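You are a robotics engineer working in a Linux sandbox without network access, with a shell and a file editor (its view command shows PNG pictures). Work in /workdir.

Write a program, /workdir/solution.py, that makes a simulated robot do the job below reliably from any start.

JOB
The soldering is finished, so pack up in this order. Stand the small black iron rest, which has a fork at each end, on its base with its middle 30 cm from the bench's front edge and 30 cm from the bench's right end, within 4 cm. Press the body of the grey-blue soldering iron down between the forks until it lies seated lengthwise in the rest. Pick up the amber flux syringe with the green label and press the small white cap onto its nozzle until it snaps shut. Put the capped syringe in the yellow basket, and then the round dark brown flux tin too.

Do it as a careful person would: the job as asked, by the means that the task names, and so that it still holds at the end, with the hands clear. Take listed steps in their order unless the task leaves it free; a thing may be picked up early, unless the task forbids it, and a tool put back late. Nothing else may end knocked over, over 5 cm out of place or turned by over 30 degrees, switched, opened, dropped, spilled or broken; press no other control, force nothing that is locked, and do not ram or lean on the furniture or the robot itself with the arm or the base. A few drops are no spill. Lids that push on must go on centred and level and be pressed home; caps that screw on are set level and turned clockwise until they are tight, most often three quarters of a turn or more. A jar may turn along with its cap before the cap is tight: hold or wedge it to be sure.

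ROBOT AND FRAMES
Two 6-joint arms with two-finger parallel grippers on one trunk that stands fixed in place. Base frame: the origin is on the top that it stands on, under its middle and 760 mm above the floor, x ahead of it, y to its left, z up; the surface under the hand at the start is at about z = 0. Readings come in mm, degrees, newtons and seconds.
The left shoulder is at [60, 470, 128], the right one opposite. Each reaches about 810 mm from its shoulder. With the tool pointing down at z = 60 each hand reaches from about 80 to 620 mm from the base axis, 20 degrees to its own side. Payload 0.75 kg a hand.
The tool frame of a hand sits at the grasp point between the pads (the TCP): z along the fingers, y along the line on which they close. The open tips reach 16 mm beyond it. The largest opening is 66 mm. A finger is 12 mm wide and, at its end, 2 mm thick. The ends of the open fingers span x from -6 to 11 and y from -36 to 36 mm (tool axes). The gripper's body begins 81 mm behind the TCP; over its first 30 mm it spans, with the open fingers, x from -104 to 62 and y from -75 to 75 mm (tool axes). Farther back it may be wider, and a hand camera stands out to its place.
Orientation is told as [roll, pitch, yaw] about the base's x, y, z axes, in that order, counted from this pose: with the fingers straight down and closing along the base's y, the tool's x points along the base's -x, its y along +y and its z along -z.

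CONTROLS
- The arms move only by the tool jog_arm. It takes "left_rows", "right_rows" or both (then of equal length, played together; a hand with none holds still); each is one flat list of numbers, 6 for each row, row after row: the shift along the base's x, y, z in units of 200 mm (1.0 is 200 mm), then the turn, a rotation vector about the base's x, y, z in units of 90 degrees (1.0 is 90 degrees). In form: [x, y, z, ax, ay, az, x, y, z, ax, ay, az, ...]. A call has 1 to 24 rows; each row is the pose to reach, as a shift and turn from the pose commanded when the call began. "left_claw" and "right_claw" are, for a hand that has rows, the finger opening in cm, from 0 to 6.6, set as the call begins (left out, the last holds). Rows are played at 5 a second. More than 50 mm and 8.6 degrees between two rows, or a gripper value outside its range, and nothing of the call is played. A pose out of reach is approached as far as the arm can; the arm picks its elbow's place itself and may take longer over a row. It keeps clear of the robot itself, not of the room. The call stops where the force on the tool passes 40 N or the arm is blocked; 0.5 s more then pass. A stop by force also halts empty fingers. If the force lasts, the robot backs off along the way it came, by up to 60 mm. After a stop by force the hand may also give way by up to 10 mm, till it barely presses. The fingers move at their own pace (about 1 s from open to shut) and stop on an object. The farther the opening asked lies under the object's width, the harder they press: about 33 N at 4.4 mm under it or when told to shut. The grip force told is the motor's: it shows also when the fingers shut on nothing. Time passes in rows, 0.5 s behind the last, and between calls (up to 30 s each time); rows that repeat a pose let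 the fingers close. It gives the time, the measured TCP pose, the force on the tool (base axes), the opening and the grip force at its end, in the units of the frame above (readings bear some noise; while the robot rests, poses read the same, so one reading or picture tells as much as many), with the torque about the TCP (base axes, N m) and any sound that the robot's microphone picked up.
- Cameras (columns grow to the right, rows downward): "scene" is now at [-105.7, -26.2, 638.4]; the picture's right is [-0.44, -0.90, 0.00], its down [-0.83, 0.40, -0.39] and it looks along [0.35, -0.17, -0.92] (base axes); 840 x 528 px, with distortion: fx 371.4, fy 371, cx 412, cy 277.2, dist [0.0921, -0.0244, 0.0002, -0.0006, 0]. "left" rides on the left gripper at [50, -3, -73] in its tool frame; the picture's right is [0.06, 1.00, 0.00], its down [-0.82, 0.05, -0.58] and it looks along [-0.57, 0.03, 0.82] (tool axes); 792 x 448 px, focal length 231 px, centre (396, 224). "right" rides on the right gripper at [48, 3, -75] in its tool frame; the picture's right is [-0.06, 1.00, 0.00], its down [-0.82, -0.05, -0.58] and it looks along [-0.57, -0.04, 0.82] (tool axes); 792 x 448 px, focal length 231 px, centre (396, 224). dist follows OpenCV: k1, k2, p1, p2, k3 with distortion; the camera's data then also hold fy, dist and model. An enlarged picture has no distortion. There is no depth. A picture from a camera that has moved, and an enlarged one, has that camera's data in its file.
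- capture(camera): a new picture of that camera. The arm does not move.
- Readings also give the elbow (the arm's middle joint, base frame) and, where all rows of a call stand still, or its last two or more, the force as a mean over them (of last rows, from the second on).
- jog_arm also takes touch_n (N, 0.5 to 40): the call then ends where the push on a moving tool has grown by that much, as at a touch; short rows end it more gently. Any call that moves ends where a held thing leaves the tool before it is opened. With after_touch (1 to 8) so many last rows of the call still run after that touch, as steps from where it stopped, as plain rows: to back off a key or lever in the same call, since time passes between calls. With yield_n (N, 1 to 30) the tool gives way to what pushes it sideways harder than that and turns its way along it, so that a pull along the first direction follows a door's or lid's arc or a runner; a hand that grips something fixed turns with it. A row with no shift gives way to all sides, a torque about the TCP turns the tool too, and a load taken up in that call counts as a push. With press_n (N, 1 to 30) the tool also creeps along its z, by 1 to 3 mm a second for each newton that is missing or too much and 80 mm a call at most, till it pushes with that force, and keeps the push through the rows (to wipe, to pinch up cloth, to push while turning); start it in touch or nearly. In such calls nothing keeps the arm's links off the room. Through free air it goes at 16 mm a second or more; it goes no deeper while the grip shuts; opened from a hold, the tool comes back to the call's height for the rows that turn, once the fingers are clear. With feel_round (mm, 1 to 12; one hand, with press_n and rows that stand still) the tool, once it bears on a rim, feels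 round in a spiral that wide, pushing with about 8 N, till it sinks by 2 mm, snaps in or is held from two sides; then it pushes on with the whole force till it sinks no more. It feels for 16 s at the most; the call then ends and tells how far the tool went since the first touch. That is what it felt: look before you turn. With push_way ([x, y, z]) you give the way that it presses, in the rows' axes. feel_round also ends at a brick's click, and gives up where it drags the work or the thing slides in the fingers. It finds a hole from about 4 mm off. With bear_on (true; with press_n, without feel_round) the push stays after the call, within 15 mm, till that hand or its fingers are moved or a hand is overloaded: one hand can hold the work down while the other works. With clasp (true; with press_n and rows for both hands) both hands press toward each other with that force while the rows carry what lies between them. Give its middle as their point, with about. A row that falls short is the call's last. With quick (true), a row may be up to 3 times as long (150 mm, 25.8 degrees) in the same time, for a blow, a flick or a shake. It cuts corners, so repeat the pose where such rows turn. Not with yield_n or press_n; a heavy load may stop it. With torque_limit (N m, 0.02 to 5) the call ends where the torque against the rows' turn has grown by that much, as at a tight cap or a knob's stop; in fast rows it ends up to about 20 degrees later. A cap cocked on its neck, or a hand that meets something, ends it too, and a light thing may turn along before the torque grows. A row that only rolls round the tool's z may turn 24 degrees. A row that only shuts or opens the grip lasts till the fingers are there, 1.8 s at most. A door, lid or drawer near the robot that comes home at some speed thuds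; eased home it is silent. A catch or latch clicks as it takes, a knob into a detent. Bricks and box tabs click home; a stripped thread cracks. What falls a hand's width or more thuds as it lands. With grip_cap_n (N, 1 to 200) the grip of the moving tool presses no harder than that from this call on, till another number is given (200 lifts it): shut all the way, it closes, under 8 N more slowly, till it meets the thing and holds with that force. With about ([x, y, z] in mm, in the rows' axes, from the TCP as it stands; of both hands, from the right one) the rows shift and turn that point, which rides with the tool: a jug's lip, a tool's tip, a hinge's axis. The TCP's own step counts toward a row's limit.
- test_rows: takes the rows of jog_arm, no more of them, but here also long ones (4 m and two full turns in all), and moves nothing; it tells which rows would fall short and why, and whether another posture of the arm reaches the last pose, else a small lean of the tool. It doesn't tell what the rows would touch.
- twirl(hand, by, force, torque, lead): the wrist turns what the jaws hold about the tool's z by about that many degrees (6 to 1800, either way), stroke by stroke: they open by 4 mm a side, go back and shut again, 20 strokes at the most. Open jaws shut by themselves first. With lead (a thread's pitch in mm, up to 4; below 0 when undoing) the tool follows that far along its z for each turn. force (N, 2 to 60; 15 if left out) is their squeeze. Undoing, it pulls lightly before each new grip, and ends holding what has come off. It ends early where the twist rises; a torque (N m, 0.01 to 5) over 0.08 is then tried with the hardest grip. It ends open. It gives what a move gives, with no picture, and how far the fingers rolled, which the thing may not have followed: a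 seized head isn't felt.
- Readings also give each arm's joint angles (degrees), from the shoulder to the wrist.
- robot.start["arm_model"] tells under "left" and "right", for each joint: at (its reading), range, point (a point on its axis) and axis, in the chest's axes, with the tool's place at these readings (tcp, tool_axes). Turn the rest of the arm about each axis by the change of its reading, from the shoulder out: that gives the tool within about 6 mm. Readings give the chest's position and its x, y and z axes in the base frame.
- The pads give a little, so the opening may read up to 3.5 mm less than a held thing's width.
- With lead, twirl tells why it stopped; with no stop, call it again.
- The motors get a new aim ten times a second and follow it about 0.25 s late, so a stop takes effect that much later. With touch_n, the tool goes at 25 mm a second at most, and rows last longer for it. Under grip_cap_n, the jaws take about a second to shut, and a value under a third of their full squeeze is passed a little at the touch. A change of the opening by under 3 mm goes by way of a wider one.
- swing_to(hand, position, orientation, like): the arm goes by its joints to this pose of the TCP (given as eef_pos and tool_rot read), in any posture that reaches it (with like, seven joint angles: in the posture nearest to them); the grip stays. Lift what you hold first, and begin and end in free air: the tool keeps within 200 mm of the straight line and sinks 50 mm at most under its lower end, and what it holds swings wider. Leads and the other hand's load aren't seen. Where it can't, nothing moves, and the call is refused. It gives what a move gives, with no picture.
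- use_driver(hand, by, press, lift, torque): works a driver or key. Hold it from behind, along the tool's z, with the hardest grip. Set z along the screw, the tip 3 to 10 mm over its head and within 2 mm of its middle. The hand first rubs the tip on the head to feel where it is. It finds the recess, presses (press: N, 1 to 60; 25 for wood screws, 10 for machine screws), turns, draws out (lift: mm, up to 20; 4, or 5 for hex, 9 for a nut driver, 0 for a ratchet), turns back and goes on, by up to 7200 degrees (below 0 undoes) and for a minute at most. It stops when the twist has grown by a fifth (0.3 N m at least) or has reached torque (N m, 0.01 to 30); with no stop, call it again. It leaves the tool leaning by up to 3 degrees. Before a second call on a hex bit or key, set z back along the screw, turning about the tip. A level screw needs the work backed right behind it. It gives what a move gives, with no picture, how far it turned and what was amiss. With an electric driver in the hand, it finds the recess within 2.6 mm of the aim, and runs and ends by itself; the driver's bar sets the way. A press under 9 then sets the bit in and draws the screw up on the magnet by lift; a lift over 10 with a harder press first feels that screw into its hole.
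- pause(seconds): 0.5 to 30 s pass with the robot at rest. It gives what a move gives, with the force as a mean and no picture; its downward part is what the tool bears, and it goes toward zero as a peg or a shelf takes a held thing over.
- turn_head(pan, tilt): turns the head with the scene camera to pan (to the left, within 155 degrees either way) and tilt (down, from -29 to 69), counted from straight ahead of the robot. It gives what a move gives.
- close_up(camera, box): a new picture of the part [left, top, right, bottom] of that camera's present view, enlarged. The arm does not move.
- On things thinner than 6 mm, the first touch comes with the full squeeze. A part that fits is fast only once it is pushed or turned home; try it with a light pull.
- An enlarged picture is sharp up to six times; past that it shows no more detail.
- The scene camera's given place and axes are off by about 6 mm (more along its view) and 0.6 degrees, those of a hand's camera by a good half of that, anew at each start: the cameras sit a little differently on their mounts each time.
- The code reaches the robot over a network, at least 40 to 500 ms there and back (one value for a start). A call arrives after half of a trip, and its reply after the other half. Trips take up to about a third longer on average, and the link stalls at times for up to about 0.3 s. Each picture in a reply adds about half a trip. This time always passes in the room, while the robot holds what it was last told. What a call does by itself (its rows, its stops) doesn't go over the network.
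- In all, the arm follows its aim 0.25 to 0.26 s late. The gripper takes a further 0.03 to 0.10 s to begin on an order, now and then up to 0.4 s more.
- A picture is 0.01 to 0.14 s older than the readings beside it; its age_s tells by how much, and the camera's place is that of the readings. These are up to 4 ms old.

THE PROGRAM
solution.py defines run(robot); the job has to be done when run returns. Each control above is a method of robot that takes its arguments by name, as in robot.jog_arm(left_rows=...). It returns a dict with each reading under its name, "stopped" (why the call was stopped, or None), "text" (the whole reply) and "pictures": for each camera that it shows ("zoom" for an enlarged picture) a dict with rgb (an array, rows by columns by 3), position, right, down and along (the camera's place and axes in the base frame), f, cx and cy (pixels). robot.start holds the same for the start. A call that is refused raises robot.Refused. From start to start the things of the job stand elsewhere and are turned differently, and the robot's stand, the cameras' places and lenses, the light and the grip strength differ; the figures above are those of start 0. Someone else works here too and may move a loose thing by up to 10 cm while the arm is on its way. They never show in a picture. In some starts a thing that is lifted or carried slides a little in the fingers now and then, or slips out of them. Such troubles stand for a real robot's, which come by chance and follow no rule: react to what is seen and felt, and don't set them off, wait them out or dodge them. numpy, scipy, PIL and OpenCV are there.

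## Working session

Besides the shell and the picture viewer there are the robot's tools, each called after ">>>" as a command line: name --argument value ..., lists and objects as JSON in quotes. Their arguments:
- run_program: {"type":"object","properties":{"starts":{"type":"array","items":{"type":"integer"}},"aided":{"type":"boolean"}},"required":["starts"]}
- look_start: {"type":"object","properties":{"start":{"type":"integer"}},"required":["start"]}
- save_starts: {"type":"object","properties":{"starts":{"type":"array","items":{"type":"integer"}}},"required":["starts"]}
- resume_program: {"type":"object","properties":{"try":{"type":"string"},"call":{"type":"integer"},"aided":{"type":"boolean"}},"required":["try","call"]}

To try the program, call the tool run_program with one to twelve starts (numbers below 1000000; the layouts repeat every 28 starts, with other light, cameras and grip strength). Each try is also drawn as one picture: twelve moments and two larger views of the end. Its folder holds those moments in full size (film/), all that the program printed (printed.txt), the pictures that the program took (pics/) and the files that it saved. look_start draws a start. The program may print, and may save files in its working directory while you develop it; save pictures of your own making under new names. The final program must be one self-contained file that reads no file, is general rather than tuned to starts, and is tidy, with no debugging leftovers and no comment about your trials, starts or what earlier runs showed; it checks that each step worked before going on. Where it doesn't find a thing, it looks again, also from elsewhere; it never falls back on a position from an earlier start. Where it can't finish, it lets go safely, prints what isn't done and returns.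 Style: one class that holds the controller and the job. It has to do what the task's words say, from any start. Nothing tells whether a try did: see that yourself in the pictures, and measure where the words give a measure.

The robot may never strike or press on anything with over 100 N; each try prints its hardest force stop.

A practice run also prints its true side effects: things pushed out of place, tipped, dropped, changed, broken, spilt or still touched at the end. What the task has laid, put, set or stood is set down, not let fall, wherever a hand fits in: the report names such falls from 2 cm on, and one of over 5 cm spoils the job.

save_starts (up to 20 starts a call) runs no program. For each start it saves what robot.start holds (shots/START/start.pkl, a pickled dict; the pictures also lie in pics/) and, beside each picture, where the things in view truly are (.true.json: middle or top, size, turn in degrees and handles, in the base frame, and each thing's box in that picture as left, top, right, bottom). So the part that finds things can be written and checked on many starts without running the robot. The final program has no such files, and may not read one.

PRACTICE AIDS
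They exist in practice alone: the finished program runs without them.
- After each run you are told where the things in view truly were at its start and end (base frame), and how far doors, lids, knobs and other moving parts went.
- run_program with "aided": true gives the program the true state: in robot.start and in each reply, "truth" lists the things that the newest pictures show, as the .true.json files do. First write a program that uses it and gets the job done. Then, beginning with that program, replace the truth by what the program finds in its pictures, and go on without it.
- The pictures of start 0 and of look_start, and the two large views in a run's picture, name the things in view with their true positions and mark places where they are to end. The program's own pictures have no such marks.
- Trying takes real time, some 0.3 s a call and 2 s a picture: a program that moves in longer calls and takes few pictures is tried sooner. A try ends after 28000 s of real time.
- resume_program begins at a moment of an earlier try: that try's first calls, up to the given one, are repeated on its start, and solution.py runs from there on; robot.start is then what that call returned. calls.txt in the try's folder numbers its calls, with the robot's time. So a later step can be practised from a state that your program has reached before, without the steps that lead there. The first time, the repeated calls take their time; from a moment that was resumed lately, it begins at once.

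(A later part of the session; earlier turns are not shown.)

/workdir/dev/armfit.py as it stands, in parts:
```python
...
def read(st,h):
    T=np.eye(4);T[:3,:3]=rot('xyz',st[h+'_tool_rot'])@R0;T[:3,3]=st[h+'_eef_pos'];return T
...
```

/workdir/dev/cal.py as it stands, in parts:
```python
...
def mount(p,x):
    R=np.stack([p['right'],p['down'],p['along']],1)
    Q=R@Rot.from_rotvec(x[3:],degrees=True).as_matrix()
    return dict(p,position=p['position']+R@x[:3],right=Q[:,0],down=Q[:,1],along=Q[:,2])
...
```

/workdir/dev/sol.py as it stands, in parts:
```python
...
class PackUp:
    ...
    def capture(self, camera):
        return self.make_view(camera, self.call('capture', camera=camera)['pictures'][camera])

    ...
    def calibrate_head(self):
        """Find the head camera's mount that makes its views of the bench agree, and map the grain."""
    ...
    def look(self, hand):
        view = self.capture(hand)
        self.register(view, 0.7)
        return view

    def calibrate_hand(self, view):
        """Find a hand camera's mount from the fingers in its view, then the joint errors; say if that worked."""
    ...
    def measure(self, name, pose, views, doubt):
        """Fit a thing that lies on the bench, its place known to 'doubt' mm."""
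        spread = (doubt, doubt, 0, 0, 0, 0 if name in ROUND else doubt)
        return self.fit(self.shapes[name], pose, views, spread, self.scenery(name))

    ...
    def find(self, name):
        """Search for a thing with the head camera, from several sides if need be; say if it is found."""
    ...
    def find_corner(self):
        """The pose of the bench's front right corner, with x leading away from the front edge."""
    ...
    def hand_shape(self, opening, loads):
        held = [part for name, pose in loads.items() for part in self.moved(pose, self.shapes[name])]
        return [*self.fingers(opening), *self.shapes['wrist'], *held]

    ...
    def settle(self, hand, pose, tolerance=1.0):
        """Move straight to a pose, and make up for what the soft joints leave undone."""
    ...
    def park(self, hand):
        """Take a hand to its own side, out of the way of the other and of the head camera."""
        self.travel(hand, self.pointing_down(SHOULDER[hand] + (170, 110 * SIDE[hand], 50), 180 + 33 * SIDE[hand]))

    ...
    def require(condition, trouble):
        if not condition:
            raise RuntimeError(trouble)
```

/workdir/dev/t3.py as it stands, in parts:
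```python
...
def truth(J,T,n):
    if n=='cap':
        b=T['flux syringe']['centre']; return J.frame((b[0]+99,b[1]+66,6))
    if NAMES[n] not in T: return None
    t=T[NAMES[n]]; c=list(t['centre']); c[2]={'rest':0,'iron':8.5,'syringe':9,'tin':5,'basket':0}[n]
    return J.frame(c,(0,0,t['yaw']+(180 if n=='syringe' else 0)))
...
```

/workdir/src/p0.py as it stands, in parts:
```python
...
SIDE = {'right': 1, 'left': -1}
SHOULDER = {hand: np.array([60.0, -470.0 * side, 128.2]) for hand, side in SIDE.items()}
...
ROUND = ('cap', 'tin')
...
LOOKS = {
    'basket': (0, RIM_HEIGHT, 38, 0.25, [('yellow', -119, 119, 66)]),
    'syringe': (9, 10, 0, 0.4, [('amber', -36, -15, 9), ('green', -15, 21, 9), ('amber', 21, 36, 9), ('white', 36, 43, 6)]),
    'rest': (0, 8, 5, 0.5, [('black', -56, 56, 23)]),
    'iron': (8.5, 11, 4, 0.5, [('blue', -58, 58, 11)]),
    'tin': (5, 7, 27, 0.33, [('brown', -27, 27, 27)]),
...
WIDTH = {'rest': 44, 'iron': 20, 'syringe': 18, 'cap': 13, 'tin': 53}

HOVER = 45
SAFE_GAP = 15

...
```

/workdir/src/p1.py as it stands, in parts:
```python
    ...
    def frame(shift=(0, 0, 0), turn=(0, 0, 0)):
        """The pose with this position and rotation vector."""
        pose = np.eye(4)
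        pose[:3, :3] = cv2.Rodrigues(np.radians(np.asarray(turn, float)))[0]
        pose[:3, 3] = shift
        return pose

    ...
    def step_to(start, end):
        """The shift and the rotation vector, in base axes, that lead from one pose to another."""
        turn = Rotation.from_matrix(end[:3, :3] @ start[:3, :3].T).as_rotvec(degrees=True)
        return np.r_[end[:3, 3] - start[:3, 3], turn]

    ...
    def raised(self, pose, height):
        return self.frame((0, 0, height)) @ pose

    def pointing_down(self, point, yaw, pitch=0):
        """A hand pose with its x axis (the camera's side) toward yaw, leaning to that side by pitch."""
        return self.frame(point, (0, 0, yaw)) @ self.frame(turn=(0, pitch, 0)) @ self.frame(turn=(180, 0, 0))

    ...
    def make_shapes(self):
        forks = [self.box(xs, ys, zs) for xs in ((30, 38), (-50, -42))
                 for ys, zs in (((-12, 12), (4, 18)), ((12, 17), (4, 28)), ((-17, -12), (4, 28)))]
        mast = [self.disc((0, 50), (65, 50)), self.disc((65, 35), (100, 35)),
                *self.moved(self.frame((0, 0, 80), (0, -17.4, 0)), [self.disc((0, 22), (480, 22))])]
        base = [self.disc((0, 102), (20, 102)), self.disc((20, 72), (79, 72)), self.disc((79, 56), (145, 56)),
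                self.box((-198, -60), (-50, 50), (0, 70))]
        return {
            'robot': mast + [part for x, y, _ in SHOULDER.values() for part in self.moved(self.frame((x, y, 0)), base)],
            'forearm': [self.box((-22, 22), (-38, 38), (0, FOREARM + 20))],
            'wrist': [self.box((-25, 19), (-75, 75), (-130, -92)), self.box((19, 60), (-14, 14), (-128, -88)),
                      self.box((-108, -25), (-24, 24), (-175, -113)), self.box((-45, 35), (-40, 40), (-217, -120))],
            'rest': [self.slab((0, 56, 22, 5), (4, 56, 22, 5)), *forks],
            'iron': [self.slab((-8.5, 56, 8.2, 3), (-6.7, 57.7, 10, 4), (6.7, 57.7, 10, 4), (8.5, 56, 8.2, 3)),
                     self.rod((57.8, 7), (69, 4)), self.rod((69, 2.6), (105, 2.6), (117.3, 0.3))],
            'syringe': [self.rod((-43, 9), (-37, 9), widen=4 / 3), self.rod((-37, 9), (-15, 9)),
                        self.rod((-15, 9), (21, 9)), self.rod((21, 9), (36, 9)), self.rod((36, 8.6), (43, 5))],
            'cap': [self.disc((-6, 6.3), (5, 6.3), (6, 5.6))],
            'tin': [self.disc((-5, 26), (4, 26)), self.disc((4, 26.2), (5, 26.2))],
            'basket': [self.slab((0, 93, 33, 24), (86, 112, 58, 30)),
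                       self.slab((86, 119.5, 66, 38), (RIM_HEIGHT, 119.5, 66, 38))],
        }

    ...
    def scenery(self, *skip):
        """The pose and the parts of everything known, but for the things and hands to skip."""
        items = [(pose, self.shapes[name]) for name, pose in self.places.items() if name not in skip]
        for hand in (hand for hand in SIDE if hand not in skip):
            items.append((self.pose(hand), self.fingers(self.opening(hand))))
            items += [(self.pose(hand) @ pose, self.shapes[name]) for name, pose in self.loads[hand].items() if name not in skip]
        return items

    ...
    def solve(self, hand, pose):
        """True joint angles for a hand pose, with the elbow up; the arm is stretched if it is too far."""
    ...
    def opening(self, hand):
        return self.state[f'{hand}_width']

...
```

View /workdir/pics/a.jpg

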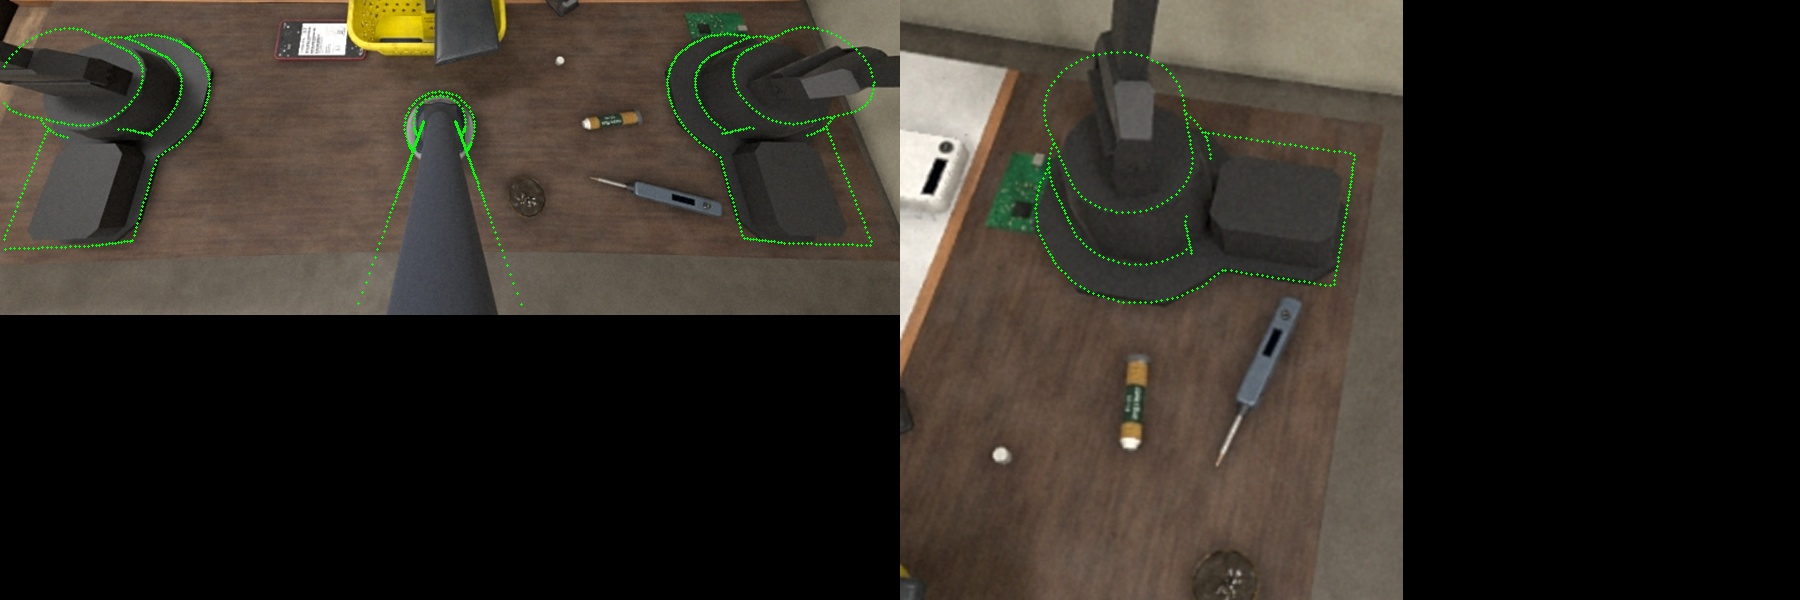

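```bash
cd /workdir; sed -i 's/self.disc((0, 22), (480, 22))/self.disc((0, 18), (480, 18))/; s/self.disc((20, 72), (79, 72)), self.disc((79, 56), (145, 56))/self.disc((20, 70), (85, 70)), self.disc((85, 42), (150, 42))/' src/p1.py
cat > src/p5.py <<'E'

    # ------------------------------------------------------------------ picking up and setting down

    def grips(self, name):
        """Hand poses in a thing's own frame that take it off the bench, the upright ones first."""
        yaws = range(0, 360, 15 if name in ROUND else 180)
        return [self.pointing_down(GRIP_POINT[name], yaw, pitch) for pitch in (0, 15, -15) for yaw in yaws]

    def plan(self, hand, name, grips, goals):
        """The grip and the goal with which a hand can best move a thing, and how easily; earlier ones are preferred."""
        obstacles, best = self.obstacles(hand, name, *SIDE), (0, None, None)
        empty = self.hand_shape(min(WIDTH[name] + PLAY, 66), {})
        for grip in grips:
            pick = self.places[name] @ grip
            taking = self.ease(hand, (pick, self.raised(pick, HOVER)), empty, obstacles)
            for goal in goals:
                if taking > best[0] + 0.1:
                    ease = min(taking, self.ease(hand, (goal @ grip, self.raised(goal @ grip, HOVER)), empty, obstacles))
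                    best = (ease, grip, goal) if ease > best[0] + 0.1 else best
        return best

    def remeasure(self, name, hand):
        """Measure a thing from close by, and make sure that it is still there."""
        view = self.look(hand)
        pose, quality = self.measure(name, self.places[name], [view], 3)
        self.require(quality > 0.4, f'the {name} is not where it was')
        self.places[name] = pose

    def pick(self, hand, name, grip):
        self.set_claw(hand, WIDTH[name] + PLAY)
        self.travel(hand, self.raised(self.places[name] @ grip, HOVER))
        for height in (HOVER, 18):
            self.settle(hand, self.raised(self.places[name] @ grip, height), 2.5)
            self.remeasure(name, hand)
        self.settle(hand, self.places[name] @ grip)
        self.set_claw(hand, 0)
        self.loads[hand][name] = inv(self.pose(hand)) @ self.places.pop(name)
        self.slide(hand, self.raised(self.pose(hand), HOVER))
        self.measure_load(name, hand)

    def measure_load(self, name, hand):
        view = self.look(hand)
        pose, quality = self.fit(self.shapes[name], self.pose(hand) @ self.loads[hand][name], [view], (2, 2, 2, 3, 3, 3), self.scenery(name))
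        self.loads[hand][name] = inv(self.pose(hand)) @ pose

    def survey(self):
        self.calibrate_head()
        self.corner = self.find_corner()
        for name in LOOKS:
            self.find(name)

    def calibrate(self, hand):
        for yaw in (0, 40, -40):
            self.travel(hand, self.pointing_down(SHOULDER[hand] + (40, 230 * SIDE[hand], 20), yaw - 90 * SIDE[hand]))
            if self.calibrate_hand(self.capture(hand)):
                return
        self.require(False, f'the {hand} camera cannot be calibrated')
E
python - <<'E'
p=open('/workdir/src/p0.py').read()
p=p.replace("\nHOVER = 45","GRIP_POINT = {'rest': (-2, 0, 0.8), 'iron': (9, 0, -5.5), 'syringe': (0, 0, -5.5), 'cap': (0, 0, -2.5), 'tin': (0, 0, -3)}\n\nPLAY = 20\nHOVER = 45")
open('/workdir/src/p0.py','w').write(p)
E
cat > dev/logger.py <<'E'


import pickle, time, traceback
np.set_printoptions(suppress=True, precision=1, linewidth=200)
TRUE = {'rest': 'soldering iron rest', 'iron': 'cordless soldering iron', 'syringe': 'flux syringe', 'tin': 'burnt flux tin', 'basket': 'yellow basket', 'cap': 'syringe cap'}


def show(p):
    return f"{p[:3, 3]} rpy{Rotation.from_matrix(p[:3, :3]).as_euler('xyz', degrees=True)}"


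class Dev(PackUp):
    verbose = True

    def __init__(self, robot):
        self.log, self.truth, self.n = [], {}, 0
        super().__init__(robot)
        self.note(robot.start, 'start', {})

    def note(self, r, name, kw):
        for t in r.get('truth') or []:
            self.truth[t['name']] = t
        self.log.append(dict(name=name, kw=kw, state={k: v for k, v in self.state.items() if k not in ('pictures', 'truth', 'arm_model')}, truth=r.get('truth'),
                             pics={c: {k: v for k, v in p.items() if k != 'rgb'} for c, p in (r.get('pictures') or {}).items()},
                             mind=pickle.loads(pickle.dumps({k: getattr(self, k) for k in ('mount', 'joint_error', 'loads', 'places')}))))

    def say(self, *a):
        print(f'[{self.n} t{self.state["time"]:.0f}]', *a)

    def call(self, control, **kw):
        self.n += 1
        r = super().call(control, **kw)
        self.note(r, control, kw)
        extra = [l for l in r['text'].split('\n') if l and not l.startswith(('time', 'left_', 'right_', 'chest', 'head'))]
        if control not in ('capture', 'close_up', 'test_rows') and (extra or r['stopped']):
            self.say(control, 'TEXT', extra, r['stopped'])
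        return r

    def slide(self, hand, end, *a, **k):
        start = self.pose(hand)
        r = super().slide(hand, end, *a, **k)
        if self.verbose:
            self.say('  slide', hand, self.step_to(start, end)[:3], 'left', self.step_to(self.pose(hand), end), 'F', self.state[hand + '_wrist_force'], k or '')
        return r

    def travel(self, hand, pose, *a, **k):
        super().travel(hand, pose, *a, **k)
        self.say('travel', hand, show(pose), 'q', self.solve(hand, pose).round(), 'left', self.step_to(self.pose(hand), pose))

    def set_claw(self, hand, opening, **k):
        super().set_claw(hand, opening, **k)
        self.say('claw', hand, round(opening), '->', self.opening(hand), self.state[hand + '_grasp_force'], 'at', self.pose(hand)[:3, 3])

    def register(self, view, doubt):
        before = self.pose(view['camera'])
        r = super().register(view, doubt)
        if self.verbose or not r:
            self.say('  register', view['camera'], r, self.step_to(before, self.pose(view['camera'])))
        return r

    def fit(self, parts, pose, views, spread, screens):
        r = super().fit(parts, pose, views, spread, screens)
        name = next((n for n, s in self.shapes.items() if s is parts), '?')
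        if views[0]['dist'] is None:
            t = self.truth.get(TRUE.get(name), {})
            self.say('  fit', name, [v['camera'] for v in views], show(r[0]), f'q{r[1]:.2f}', 'moved', self.step_to(pose, r[0]), *(('true', t['centre'], t['yaw'], t['tilt']) if t else ()))
        return r

    def dump(self):
        pickle.dump(self.log, open('log.pkl', 'wb'))
        pickle.dump({k: getattr(self, k) for k in ('grain', 'wood', 'corner', 'clutter')}, open('maps.pkl', 'wb'))


def run(robot):
    J = Dev(robot)
    try:
        main(J)
    except Exception:
        print(traceback.format_exc())
    J.dump()
    print('cpu', time.process_time())
E
cat > dev/e1.py <<'E'


def main(J):
    J.survey()
    J.calibrate('right')
    J.say('mount', show(J.mount['right']), J.joint_error['right'])
    goal = J.corner @ J.frame((300, 300, 0))
    ease, grip, goal = J.plan('right', 'rest', J.grips('rest'), [goal])
    J.say('ease', ease)
    J.pick('right', 'rest', grip)
    J.say('load', show(J.loads['right']['rest']))
    for name in ('rest', 'iron'):
        if name == 'iron':
            goal = J.places['rest'] @ J.frame((-19, 0, 26.5))
            ease, grip, goal = J.plan('right', 'iron', J.grips('iron'), [goal])
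            J.say('ease', ease)
            J.pick('right', 'iron', grip)
            J.say('load', show(J.loads['right']['iron']))
        aim = goal @ inv(J.loads['right'][name])
        J.travel('right', J.raised(aim, 30))
        J.settle('right', J.raised(aim, 16))
        J.measure_load(name, 'right')
        if name == 'iron':
            J.remeasure('rest', 'right')
            goal = J.places['rest'] @ J.frame((-19, 0, 26.5))
        aim = goal @ inv(J.loads['right'][name])
        J.settle('right', J.raised(aim, 13))
        J.settle('right', J.raised(aim, 2))
        for k in range(7):
            J.slide('right', J.raised(J.pose('right'), -2))
            J.say('z', J.pose('right')[:3, 3] - aim[:3, 3], J.state['right_mean force'])
        J.slide('right', J.raised(J.pose('right'), 7))
        J.places[name] = goal; J.loads['right'].clear()
        J.set_claw('right', WIDTH[name] + 16)
        J.slide('right', J.raised(J.pose('right'), 55))
        J.remeasure(name, 'right')
    J.park('right')
    J.find('rest')
E
cat > build.sh <<'E'
#!/bin/sh
cd /workdir; cat src/p*.py > dev/sol.py
if [ -n "$1" ]; then cat dev/sol.py dev/logger.py $1 > solution.py; else cp dev/sol.py solution.py; fi
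python -m pyflakes solution.py 2>/dev/null | grep -v redefinition; python -m py_compile solution.py
E
./build.sh dev/e1.py
```

```text
(no output)
```

>>> run_program --starts '[0]' --aided true

```text
start 0: the program ran to its end; ended at 155 s after 106 calls; force stops 0; side effects: none; picture: runs/008_start0/film.png
truly, at the start (base frame, mm): soldering iron rest middle [365.0, -118.0, 14.0], turned 167.0 degrees; cordless soldering iron middle [32.0, -224.0, 9.0], turned 97.0 degrees; iron rest top [359.0, -117.0, 18.0], turned 167.0 degrees; flux syringe middle [121.0, -166.0, 9.0], turned -81.0 degrees; yellow basket middle [275.0, 120.0, 47.0], turned -90.0 degrees; burnt flux tin middle [115.0, 11.0, 5.0], turned -12.0 degrees; yellow tester screwdriver middle [408.0, 471.0, 9.0], turned 40.0 degrees; green precision screwdriver middle [475.0, 421.0, 10.0], turned -6.0 degrees; power bank button middle [364.0, -395.0, 19.0], slid to -0.0 (shut 0.0, open 2.0); charging board middle [280.0, -370.0, 3.0], turned -90.0 degrees; yellow precision screwdriver middle [471.0, 465.0, 10.0], turned -156.0 degrees; black SIM tray middle [461.0, 480.0, 3.0], turned 118.0 degrees; thin grey flex strip middle [470.0, 400.0, 3.0], turned -16.0 degrees; blue rear housing middle [426.0, 590.0, 10.0], turned 48.0 degrees; silver SIM tray middle [512.0, 437.0, 3.0], turned -134.0 degrees; volume key middle [517.0, 508.0, 3.0], turned 86.0 degrees
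truly, at the end (base frame, mm): soldering iron rest middle [236.0, -222.0, 14.0], turned 2.0 degrees; cordless soldering iron middle [245.0, -220.0, 31.0], turned 3.0 degrees; iron rest top [242.0, -222.0, 18.0], turned 2.0 degrees; flux syringe middle [121.0, -166.0, 9.0], turned -81.0 degrees; yellow basket middle [275.0, 120.0, 47.0], turned -90.0 degrees; burnt flux tin middle [115.0, 11.0, 5.0], turned -12.0 degrees; charging board middle [280.0, -370.0, 3.0], turned -90.0 degrees; soldering iron power button middle [178.0, -228.0, 38.0], slid to -0.0 (shut 0.0, open 2.0); charger power button middle [427.0, -282.0, 25.0], slid to -0.0 (shut 0.0, open 2.0); yellow tester screwdriver middle [408.0, 471.0, 9.0], turned 40.0 degrees; green precision screwdriver middle [475.0, 421.0, 10.0], turned -6.0 degrees; yellow precision screwdriver middle [471.0, 465.0, 10.0], turned -156.0 degrees; black SIM tray middle [461.0, 480.0, 3.0], turned 118.0 degrees; wireless power bank middle [445.0, -370.0, 9.0], turned -90.0 degrees; thin grey flex strip middle [470.0, 400.0, 3.0], turned -16.0 degrees; blue rear housing middle [426.0, 590.0, 10.0], turned 48.0 degrees
truly, parts that move: power bank button slides from 0 (shut) to 2 (open) mm: -0 at the start, -0 to -0 on the way, -0 at the end; charger power button slides from 0 (shut) to 2 (open) mm: -0 at the start, -0 to -0 on the way, -0 at the end; soldering iron power button slides from 0 (shut) to 2 (open) mm: -0 at the start, -0 to -0 on the way, -0 at the end; hot plate dial turns from -50 (shut) to 50 (open) degrees: -50 at the start, -50 to -50 on the way, -50 at the end; charger lid turns from 0 (shut) to 105 (open) degrees: -0 at the start, -0 to -0 on the way, -0 at the end; hot plate power button slides from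 0 (shut) to 2 (open) mm: -0 at the start, -0 to -0 on the way, -0 at the end
] jog_arm TEXT ["right joints allow a turn about the tool's z of: [110.0, -230.0]"] None
[91 t132]   slide right [ 0.  0. -2.] left [ 0.1  0.1 -1.8  0.   0.  -0. ] F [5.4, 3.1, 22.1] 
[91 t132] z [ -2.7  -4.2 -12.5] [4.19, 3.74, 22.23]
[92 t134] jog_arm TEXT ["right joints allow a turn about the tool's z of: [110.0, -230.0]"] None
[92 t134]   slide right [ 0.  0. -2.] left [-0.2 -0.1 -1.9 -0.1  0.1  0. ] F [1.5, 1.9, 26.8] 
[92 t134] z [ -2.5  -4.1 -12.7] [1.44, 0.77, 27.05]
[93 t135] jog_arm TEXT ["right joints allow a turn about the tool's z of: [110.0, -230.0]"] None
[93 t135]   slide right [ 0.  0. -2.] left [-0.  -0.  -1.3 -0.1  0.1  0. ] F [-0.7, -1.2, 29.1] 
[93 t135] z [ -2.5  -4.1 -13.4] [-0.02, -1.27, 29.11]
[94 t136] jog_arm TEXT ["right joints allow a turn about the tool's z of: [110.0, -230.0]"] None
[94 t136]   slide right [ 0.  0. -2.] left [-0.5 -0.4 -1.5 -0.1  0.1  0. ] F [0.2, -1.8, 32.7] 
[94 t136] z [ -2.   -3.7 -13.9] [0.49, -1.97, 33.31]
[95 t138] jog_arm TEXT ["right joints allow a turn about the tool's z of: [110.0, -230.0]"] None
[95 t138]   slide right [ 0.  0. -2.] left [-0.2 -0.1 -1.4 -0.1  0.1  0. ] F [-0.4, -0.4, 37.4] 
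[95 t138] z [ -1.8  -3.5 -14.5] [0.68, -0.93, 37.39]
[96 t139] jog_arm TEXT ["right joints allow a turn about the tool's z of: [110.0, -230.0]"] None
[96 t139]   slide right [0. 0. 7.] left [ 0.1 -0.   6.9  0.   0.   0. ] F [1.0, -0.7, 13.7] 
[97 t141] jog_arm TEXT ["right joints allow a turn about the tool's z of: [110.0, -230.0]"] None
[97 t141] claw right 36 -> 34.9 0.1 at [ 226.1 -224.4    5.3]
[98 t143] jog_arm TEXT ["right joints allow a turn about the tool's z of: [110.0, -230.0]"] None
[98 t143]   slide right [ 0.  0. 55.] left [ 6.5  7.2 16.4  2.6 -1.8 -0.1] F [0.1, 0.0, -10.2] 
[99 t143]   register right True [ 0.2  0.3  0.2 -0.   0.1 -0. ]
[99 t143]   fit iron ['right'] [ 219.2 -220.8   26.5] rpy[0.  0.  1.7] q0.51 moved [-1.9 -2.1  0.   0.   0.   1.9] true [245.0, -220.0, 31.0] 3.0 39
[100 t147] jog_arm TEXT ["right joints allow a turn about the tool's z of: [170.0, -170.0]"] None
[100 t147] travel right [ 230.  -360.   178.2] rpy[-180.    0. -147.] q [ 33. -29. 124.   0.  85.  -0.] left [-1.8 -4.9 -4.2 -1.3 -1.3  0.3]
[106 t154]   fit rest ['scene'] [356.  74.   0.] rpy[  0.   0. 105.] q0.00 moved [0. 0. 0. 0. 0. 0.] true [236.0, -222.0, 14.0] 2.0 0
[106 t154]   fit rest ['scene'] [356.  74.   0.] rpy[  0.   0. -75.] q0.00 moved [0. 0. 0. 0. 0. 0.] true [236.0, -222.0, 14.0] 2.0 0
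cpu 16.771597718
```

```bash
cd /workdir; grep -v "joints allow" runs/008_start0/printed.txt | cut -c1-210 | head -120
```

```text
[12 t12]   fit basket ['scene'] [274.9 118.5   0. ] rpy[ 0.   0.  89.7] q0.59 moved [-0.5  0.   0.   0.   0.  -1.2] true [275.0, 120.0, 47.0] -90.0 0
[12 t12]   fit basket ['scene'] [274.9 118.3   0. ] rpy[  0.    0.  -90.2] q0.59 moved [-0.5 -0.2  0.   0.   0.  -1.2] true [275.0, 120.0, 47.0] -90.0 0
[14 t12]   fit syringe ['scene'] [ 121.8 -167.3    9. ] rpy[ 0.   0.  98.8] q0.53 moved [-0.1 -0.2  0.   0.   0.   0.1] true [121.0, -166.0, 9.0] -81.0 90
[14 t12]   fit syringe ['scene'] [ 121.8 -167.7    9. ] rpy[  0.    0.  -80.9] q0.43 moved [-0.2 -0.6  0.   0.   0.   0.4] true [121.0, -166.0, 9.0] -81.0 90
[16 t12]   fit rest ['scene'] [ 366.6 -119.9    0. ] rpy[  0.    0.  167.4] q0.78 moved [0.5 0.3 0.  0.  0.  0.2] true [365.0, -118.0, 14.0] 167.0 0
[16 t12]   fit rest ['scene'] [ 370.3 -120.7    0. ] rpy[  0.    0.  -12.6] q0.57 moved [ 4.2 -0.5  0.   0.   0.   0.2] true [365.0, -118.0, 14.0] 167.0 0
[18 t12]   fit iron ['scene'] [  37.  -255.1    8.5] rpy[ 0.  0. 97.] q0.76 moved [-0.9  0.   0.   0.   0.  -0.5] true [32.0, -224.0, 9.0] 97.0 0
[18 t12]   fit iron ['scene'] [  36.8 -254.3    8.5] rpy[  0.    0.  -82.8] q0.57 moved [-1.   0.8  0.   0.   0.  -0.3] true [32.0, -224.0, 9.0] 97.0 0
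[20 t12]   fit tin ['scene'] [116.5   9.6   5. ] rpy[0. 0. 0.] q0.82 moved [ 0.4 -1.5  0.   0.   0.   0. ] true [115.0, 11.0, 5.0] -12.0 0
[20 t12]   fit tin ['scene'] [116.5   9.6   5. ] rpy[  0.   0. 180.] q0.82 moved [ 0.4 -1.5  0.   0.   0.   0. ] true [115.0, 11.0, 5.0] -12.0 0
[22 t12]   fit cap ['scene'] [ 221.3 -101.3    6. ] rpy[0. 0. 0.] q0.74 moved [-0.8  0.7  0.   0.   0.   0. ]
[22 t12]   fit cap ['scene'] [ 221.3 -101.3    6. ] rpy[  0.   0. 180.] q0.74 moved [-0.8  0.7  0.   0.   0.   0. ]
[23 t28] travel right [ 100.  -240.   148.2] rpy[180.   0. -90.] q [ 80. -22. 124.   0.  78. -10.] left [ 0.8  0.6  1.   0.9 -0.7  0. ]
[24 t28]   fit ? ['right'] [ 102.2 -241.   150.7] rpy[179.3  -0.9 -90. ] q0.92 moved [ 3.  -0.4  3.6  0.   0.   0. ]
[24 t28]   fit ? ['right'] [ 102.1 -241.   150.7] rpy[179.3  -0.9 -90. ] q0.91 moved [-0. -0. -0. -0. -0. -0.]
[24 t28]   register right True [-4.8 -2.   3.9  1.1  2.5 -0.6]
[24 t28] mount [ 2.9 -1.9  3.1] rpy[-0.  0.  0.] [-1.4 -1.2  0.3  2.7  0.3 -1.4]
[24 t28] ease 1
[25 t30] claw right 64 -> 65.9 0.0 at [  94.3 -242.9  150.8]
[26 t34] travel right [ 368.5 -120.3   45.8] rpy[180.    0.  167.4] q [48. 27. 84.  0. 69. 61.] left [ 3.9  3.4  0.7  1.4  0.7 -0.5]
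[27 t36]   slide right [3.9 3.4 0.7] left [-0.9 -0.3  0.5  0.2  0.1  0.4] F [-11.5, -13.1, -0.2] 
[28 t36]   register right True [-2.   2.4 -7.1 -0.9 -0.6  0.2]
[28 t36]   fit rest ['right'] [ 366.1 -120.2    0. ] rpy[  0.    0.  167.4] q0.68 moved [-0.5 -0.3  0.   0.   0.   0.1] true [365.0, -118.0, 14.0] 167.0 0
[29 t38]   slide right [  0.6  -3.1 -19.4] left [-2.4 -2.8 -4.4 -0.5  0.2 -0. ] F [2.0, 3.7, 5.4] 
[30 t39]   slide right [-2.4 -2.8 -4.4] left [-0.3 -0.8 -0.  -0.3  0.  -0. ] F [-0.6, -0.2, 4.4] 
[31 t39]   register right False [0. 0. 0. 0. 0. 0.]
[31 t39]   fit rest ['right'] [ 365.8 -120.1    0. ] rpy[  0.    0.  167.5] q0.62 moved [-0.3  0.   0.   0.   0.   0. ] true [365.0, -118.0, 14.0] 167.0 0
[32 t41]   slide right [ -0.6  -0.7 -18. ] left [ 0.2  1.  -0.  -0.2  0.   0.1] F [2.0, 1.8, 5.9] 
[33 t43] claw right 0 -> 43.5 32.6 at [ 368.2 -122.2    0.6]
[34 t45]   slide right [ 0.  0. 45.] left [ 5.3  5.1 25.5  2.4 -2.1 -0. ] F [0.7, -0.8, -10.8] 
[35 t45]   register right False [0. 0. 0. 0. 0. 0.]
[35 t45]   fit rest ['right'] [ 360.1 -127.6   19.5] rpy[  3.5  -0.6 167.5] q0.73 moved [-0.4 -2.4 -0.1 -1.  -0.8  0.1] true [360.0, -125.0, 34.0] 167.0 3
[35 t45] load [ 2.6 -0.9  0.8] rpy[-179.2   -0.9   -0.1]
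[37 t54] travel right [ 234.3 -224.9   30.8] rpy[179.2  -0.9  -0.1] q [  56.   -0.  127.   -1.   53. -123.] left [ -2.7  -2.3 -16.4   4.7  -3.2   0.6]
[38 t55]   slide right [ -2.7  -2.3 -30.4] left [ 0.5  0.5 -1.3 -0.   0.2 -0.2] F [8.3, 9.9, -5.4] 
[39 t57]   slide right [ 0.5  0.5 -1.3] left [-0.1 -0.5 -1.  -0.3  0.4 -0.3] F [7.5, 8.1, -3.9] 
[40 t58]   slide right [-0.1 -0.5 -1. ] left [ 0.8  0.  -1.2 -0.2  0.1 -0.2] F [1.0, 2.6, -3.7] 
[41 t59]   slide right [ 0.8  0.  -1.2] left [ 0.3  0.3 -1.3 -0.2  0.1  0. ] F [-2.8, -2.7, -4.1] 
[42 t61]   slide right [ 0.3  0.3 -1.3] left [ 0.   0.5 -1.3 -0.2  0.1  0. ] F [-2.9, -4.4, -1.3] 
[43 t61]   register right True [ 1.7 -0.7  1.3  0.3  1.1 -0.2]
[43 t61]   fit rest ['right'] [ 238.1 -225.8   18.7] rpy[-0.3  1.2 -0.3] q0.73 moved [-0.6 -0.6  0.2 -0.8  0.2 -0.1] true [237.0, -224.0, 32.0] 0.0 1
[44 t63]   slide right [-1.1  1.8 -5.8] left [-3.4 -3.  -4.5 -0.3  0.2  0.4] F [1.3, 0.0, 4.8] 
[45 t64]   slide right [-3.4 -3.  -4.5] left [-0.7  0.   0.4 -0.1 -0.   0.3] F [1.0, 2.1, 4.5] 
[46 t66]   slide right [ -0.7   0.  -10.6] left [ 1.6 -0.  -0.7 -0.2 -0.  -0.3] F [-0.1, 1.4, 4.4] 
[47 t67]   slide right [ 1.6 -0.  -0.7] left [ 0.7  1.   1.   0.2  0.2 -0.5] F [-1.3, -0.6, 3.5] 
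[48 t68]   slide right [0.7 1.  1. ] left [ 0.8  1.2  1.5  0.2 -0.  -0.1] F [-5.3, -8.0, 1.7] 
[49 t70]   slide right [0.8 1.2 1.5] left [ 0.7  1.   0.9  0.3 -0.1  0.1] F [-6.7, -9.8, -0.8] 
[50 t71]   slide right [0.7 1.  0.9] left [ 0.3  0.5  0.5  0.2 -0.1  0. ] F [-3.2, -3.1, 0.1] 
[51 t72]   slide right [ 0.  0. -2.] left [-0.9 -1.3 -1.8 -0.3  0.2 -0. ] F [-3.2, -2.9, 2.3] 
[51 t72] z [0.6 0.8 1.4] [-3.16, -3.34, 2.51]
[52 t74]   slide right [ 0.  0. -2.] left [-0.4 -0.5 -1.2 -0.1  0.   0. ] F [-2.1, -2.9, 7.4] 
[52 t74] z [1.1 1.3 0.6] [-2.53, -2.96, 7.17]
[53 t75]   slide right [ 0.  0. -2.] left [-0.3 -0.6 -2.1 -0.2  0.1  0.1] F [-1.5, -2.8, 11.5] 
[53 t75] z [1.3 1.9 0.7] [-1.07, -2.04, 11.39]
[54 t76]   slide right [ 0.  0. -2.] left [-0.6 -0.5 -1.4 -0.2  0.1 -0.1] F [-2.6, -3.8, 16.6] 
[54 t76] z [1.9 2.5 0.1] [-2.35, -3.76, 15.83]
[55 t78]   slide right [ 0.  0. -2.] left [-0.8 -1.4 -1.8 -0.3  0.2  0. ] F [-3.5, -4.2, 20.8] 
[55 t78] z [ 2.7  3.9 -0.1] [-3.32, -4.21, 19.0]
[56 t79]   slide right [ 0.  0. -2.] left [-0.3 -0.3 -1.6 -0.1  0.1  0.1] F [-3.2, -4.4, 21.5] 
[56 t79] z [ 3.   4.2 -0.5] [-3.23, -4.33, 22.1]
[57 t80]   slide right [ 0.  0. -2.] left [-0.3 -0.2 -1.9 -0.1  0.1  0.1] F [-2.2, -2.4, 32.2] 
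[57 t80] z [ 3.3  4.4 -0.6] [-1.95, -1.9, 31.96]
[58 t82]   slide right [0. 0. 7.] left [-0.1 -0.1  7.  -0.  -0.  -0. ] F [-1.1, -2.2, 6.6] 
[59 t84] claw right 60 -> 60.5 0.0 at [ 238.6 -219.6    0.2]
[60 t86]   slide right [ 0.  0. 55.] left [ 5.8  7.1 13.6  2.  -1.9 -0.1] F [-0.7, 1.7, -9.0] 
[61 t86]   register right True [ 0.4  0.1  0.1 -0.1 -0.  -0.1]
[61 t86]   fit rest ['right'] [ 239.9 -219.1    0. ] rpy[ 0.   0.  -0.1] q0.66 moved [ 2.9  4.9  0.   0.   0.  -0.1] true [239.0, -217.0, 14.0] 0.0 0
[61 t86] ease 1
[62 t89] claw right 40 -> 40.5 0.0 at [ 234.7 -226.9   43.1]
[63 t93] travel right [  35.9 -246.2   48. ] rpy[180.   0. -83.] q [ 96. -15. 139.   0.  56.  -1.] left [-2.7 -4.4 -5.5  2.   2.  -0.2]
[64 t94]   slide right [-2.7 -4.4 -5.5] left [-0.2  1.9 -1.1  0.4  0.4  0. ] F [-2.9, 12.2, -1.0] 
[65 t94]   register right True [-2.8 -1.4  1.3  0.9 -0.1 -0. ]
[65 t94]   fit iron ['right'] [  37.  -255.5    8.5] rpy[ 0.  0. 97.] q0.77 moved [ 0.  -0.4  0.   0.   0.  -0. ] true [32.0, -224.0, 9.0] 97.0 0
[66 t97]   slide right [  2.6   2.9 -29.4] left [-0.1 -1.5 -5.1 -1.4 -0.3  0.2] F [-1.6, 0.5, 6.9] 
[67 t98]   slide right [-0.1 -1.5 -5.1] left [-0.4  0.9  1.3  0.  -0.1 -0.2] F [-0.5, -4.6, 2.3] 
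[68 t98]   register right True [ 0.2 -0.1 -0.2  0.   0.1  0.1]
[68 t98]   fit iron ['right'] [  37.  -255.5    8.5] rpy[ 0.  0. 97.] q0.77 moved [-0.  0.  0.  0.  0. -0.] true [32.0, -224.0, 9.0] 97.0 0
[69 t100]   slide right [ -0.5   1.1 -16.5] left [-0.4 -1.9 -1.3 -0.1 -0.1 -0.1] F [1.5, 1.8, 7.0] 
[70 t102]   slide right [-0.4 -1.9 -1.3] left [ 0.4 -0.4  0.3 -0.1 -0.1 -0.1] F [1.9, 2.2, 6.8] 
[71 t104] claw right 0 -> 19.0 33.7 at [  35.5 -246.3    2.3]
[72 t106]   slide right [ 0.  0. 45.] left [-0.3  7.   8.4  2.   0.1  0. ] F [-0.6, 2.3, -11.7] 
[73 t106]   register right True [ 0.1  0.2  0.2 -0.1 -0.1 -0.1]
[73 t106]   fit iron ['right'] [  37.1 -260.1   43.8] rpy[ 0.4  1.6 96.8] q0.80 moved [-0.2  1.9 -1.8  0.5  0.5 -0.1] true [33.0, -230.0, 45.0] 97.0 2
[73 t106] load [ 7.4 -0.4 -4.5] rpy[-179.7    0.5 -179.8]
[74 t110] travel right [ 228.2 -218.7   51.9] rpy[-179.7   -0.5 -179.9] q [ 56.  -1. 124.   0.  58.  55.] left [ 3.3 -2.6 -4.5  0.9  1.7 -0.2]
[75 t112]   slide right [  3.3  -2.6 -18.5] left [-2.  -3.  -4.4 -0.3  0.3  0.4] F [-0.6, 1.0, 6.9] 
[76 t113]   slide right [-2.  -3.  -4.4] left [-0.6 -0.3  0.7 -0.2 -0.2 -0.1] F [-0.2, 2.0, 5.7] 
[77 t113]   register right True [ 2.  -0.4 -2.7 -0.4 -0.   0.1]
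[77 t113]   fit iron ['right'] [ 222.9 -219.8   39.6] rpy[-0.4  0.6  0.1] q0.82 moved [-0.5 -0.7  0.5 -0.2  0.4  0. ] true [251.0, -218.0, 41.0] 0.0 1
[78 t113]   register right True [ 0.1  0.2 -0.  -0.  -0.  -0. ]
[78 t113]   fit rest ['right'] [ 240.1 -218.8    0. ] rpy[ 0.   0.  -0.2] q0.74 moved [ 0.2  0.3  0.   0.   0.  -0.1] true [239.0, -217.0, 14.0] 0.0 0
[79 t116]   slide right [-1.9  0.9 -0. ] left [-0.2  1.5  2.   0.5 -0.6  0.4] F [2.3, 1.9, 3.1] 
[80 t118]   slide right [-0.2  1.5  2. ] left [ 0.4  1.1  3.9  0.5 -0.  -0.1] F [6.4, 8.3, -0.1] 
[81 t119]   slide right [0.4 1.1 3.9] left [ 0.6  1.1  3.9  0.5 -0.  -0.1] F [7.0, 8.5, -6.4] 
[82 t120]   slide right [0.6 1.1 3.9] left [ 2.2  0.7  1.5  0.2 -0.2 -0. ] F [1.4, 4.4, -7.1] 
[83 t122]   slide right [2.2 0.7 1.5] left [ 1.3  1.4  0.6  0.2 -0.3 -0.1] F [-1.1, -0.3, -9.8] 
[84 t123]   slide right [  1.3   1.4 -10.4] left [-3.2 -4.5 -9.5 -1.6  0.9 -0. ] F [3.9, 4.2, 2.8] 
[85 t124]   slide right [-3.2 -4.5 -9.5] left [-2.5 -3.4 -6.5 -1.1  0.6  0. ] F [0.1, 1.2, 13.9] 
[86 t126]   slide right [-2.5 -3.4 -6.5] left [-2.5 -3.4 -6.3 -1.1  0.6  0. ] F [-0.4, -1.2, 22.4] 
[87 t127]   slide right [-2.5 -3.4 -6.3] left [-2.7 -2.8 -5.4 -1.1  0.7  0. ] F [-0.6, -3.7, 31.6] 
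[88 t128]   slide right [-2.7 -2.8 -5.4] left [-2.2 -2.7 -3.4 -0.8  0.6  0.1] F [-5.2, -8.9, 32.7] 
[89 t130]   slide right [ 0.  0. -2.] left [ 0.4  0.5  2.5  0.6 -0.3  0. ] F [0.8, -0.9, 28.7] 
[89 t130] z [1.8 2.2 1. ] [0.06, -2.47, 30.72]
[90 t131]   slide right [ 0.  0. -2.] left [ 4.4  6.3 11.3  2.1 -1.5  0. ] F [2.9, 2.3, 12.9] 
[90 t131] z [ -2.6  -4.1 -12.3] [2.14, 2.12, 16.73]
[91 t132]   slide right [ 0.  0. -2.] left [ 0.1  0.1 -1.8  0.   0.  -0. ] F [5.4, 3.1, 22.1] 
[91 t132] z [ -2.7  -4.2 -12.5] [4.19, 3.74, 22.23]
[92 t134]   slide right [ 0.  0. -2.] left [-0.2 -0.1 -1.9 -0.1  0.1  0. ] F [1.5, 1.9, 26.8] 
[92 t134] z [ -2.5  -4.1 -12.7] [1.44, 0.77, 27.05]
[93 t135]   slide right [ 0.  0. -2.] left [-0.  -0.  -1.3 -0.1  0.1  0. ] F [-0.7, -1.2, 29.1] 
[93 t135] z [ -2.5  -4.1 -13.4] [-0.02, -1.27, 29.11]
[94 t136]   slide right [ 0.  0. -2.] left [-0.5 -0.4 -1.5 -0.1  0.1  0. ] F [0.2, -1.8, 32.7] 
[94 t136] z [ -2.   -3.7 -13.9] [0.49, -1.97, 33.31]
[95 t138]   slide right [ 0.  0. -2.] left [-0.2 -0.1 -1.4 -0.1  0.1  0. ] F [-0.4, -0.4, 37.4] 
[95 t138] z [ -1.8  -3.5 -14.5] [0.68, -0.93, 37.39]
[96 t139]   slide right [0. 0. 7.] left [ 0.1 -0.   6.9  0.   0.   0. ] F [1.0, -0.7, 13.7] 
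[97 t141] claw right 36 -> 34.9 0.1 at [ 226.1 -224.4    5.3]
[98 t143]   slide right [ 0.  0. 55.] left [ 6.5  7.2 16.4  2.6 -1.8 -0.1] F [0.1, 0.0, -10.2] 
[99 t143]   register right True [ 0.2  0.3  0.2 -0.   0.1 -0. ]
[99 t143]   fit iron ['right'] [ 219.2 -220.8   26.5] rpy[0.  0.  1.7] q0.51 moved [-1.9 -2.1  0.   0.   0.   1.9] true [245.0, -220.0, 31.0] 3.0 39
```

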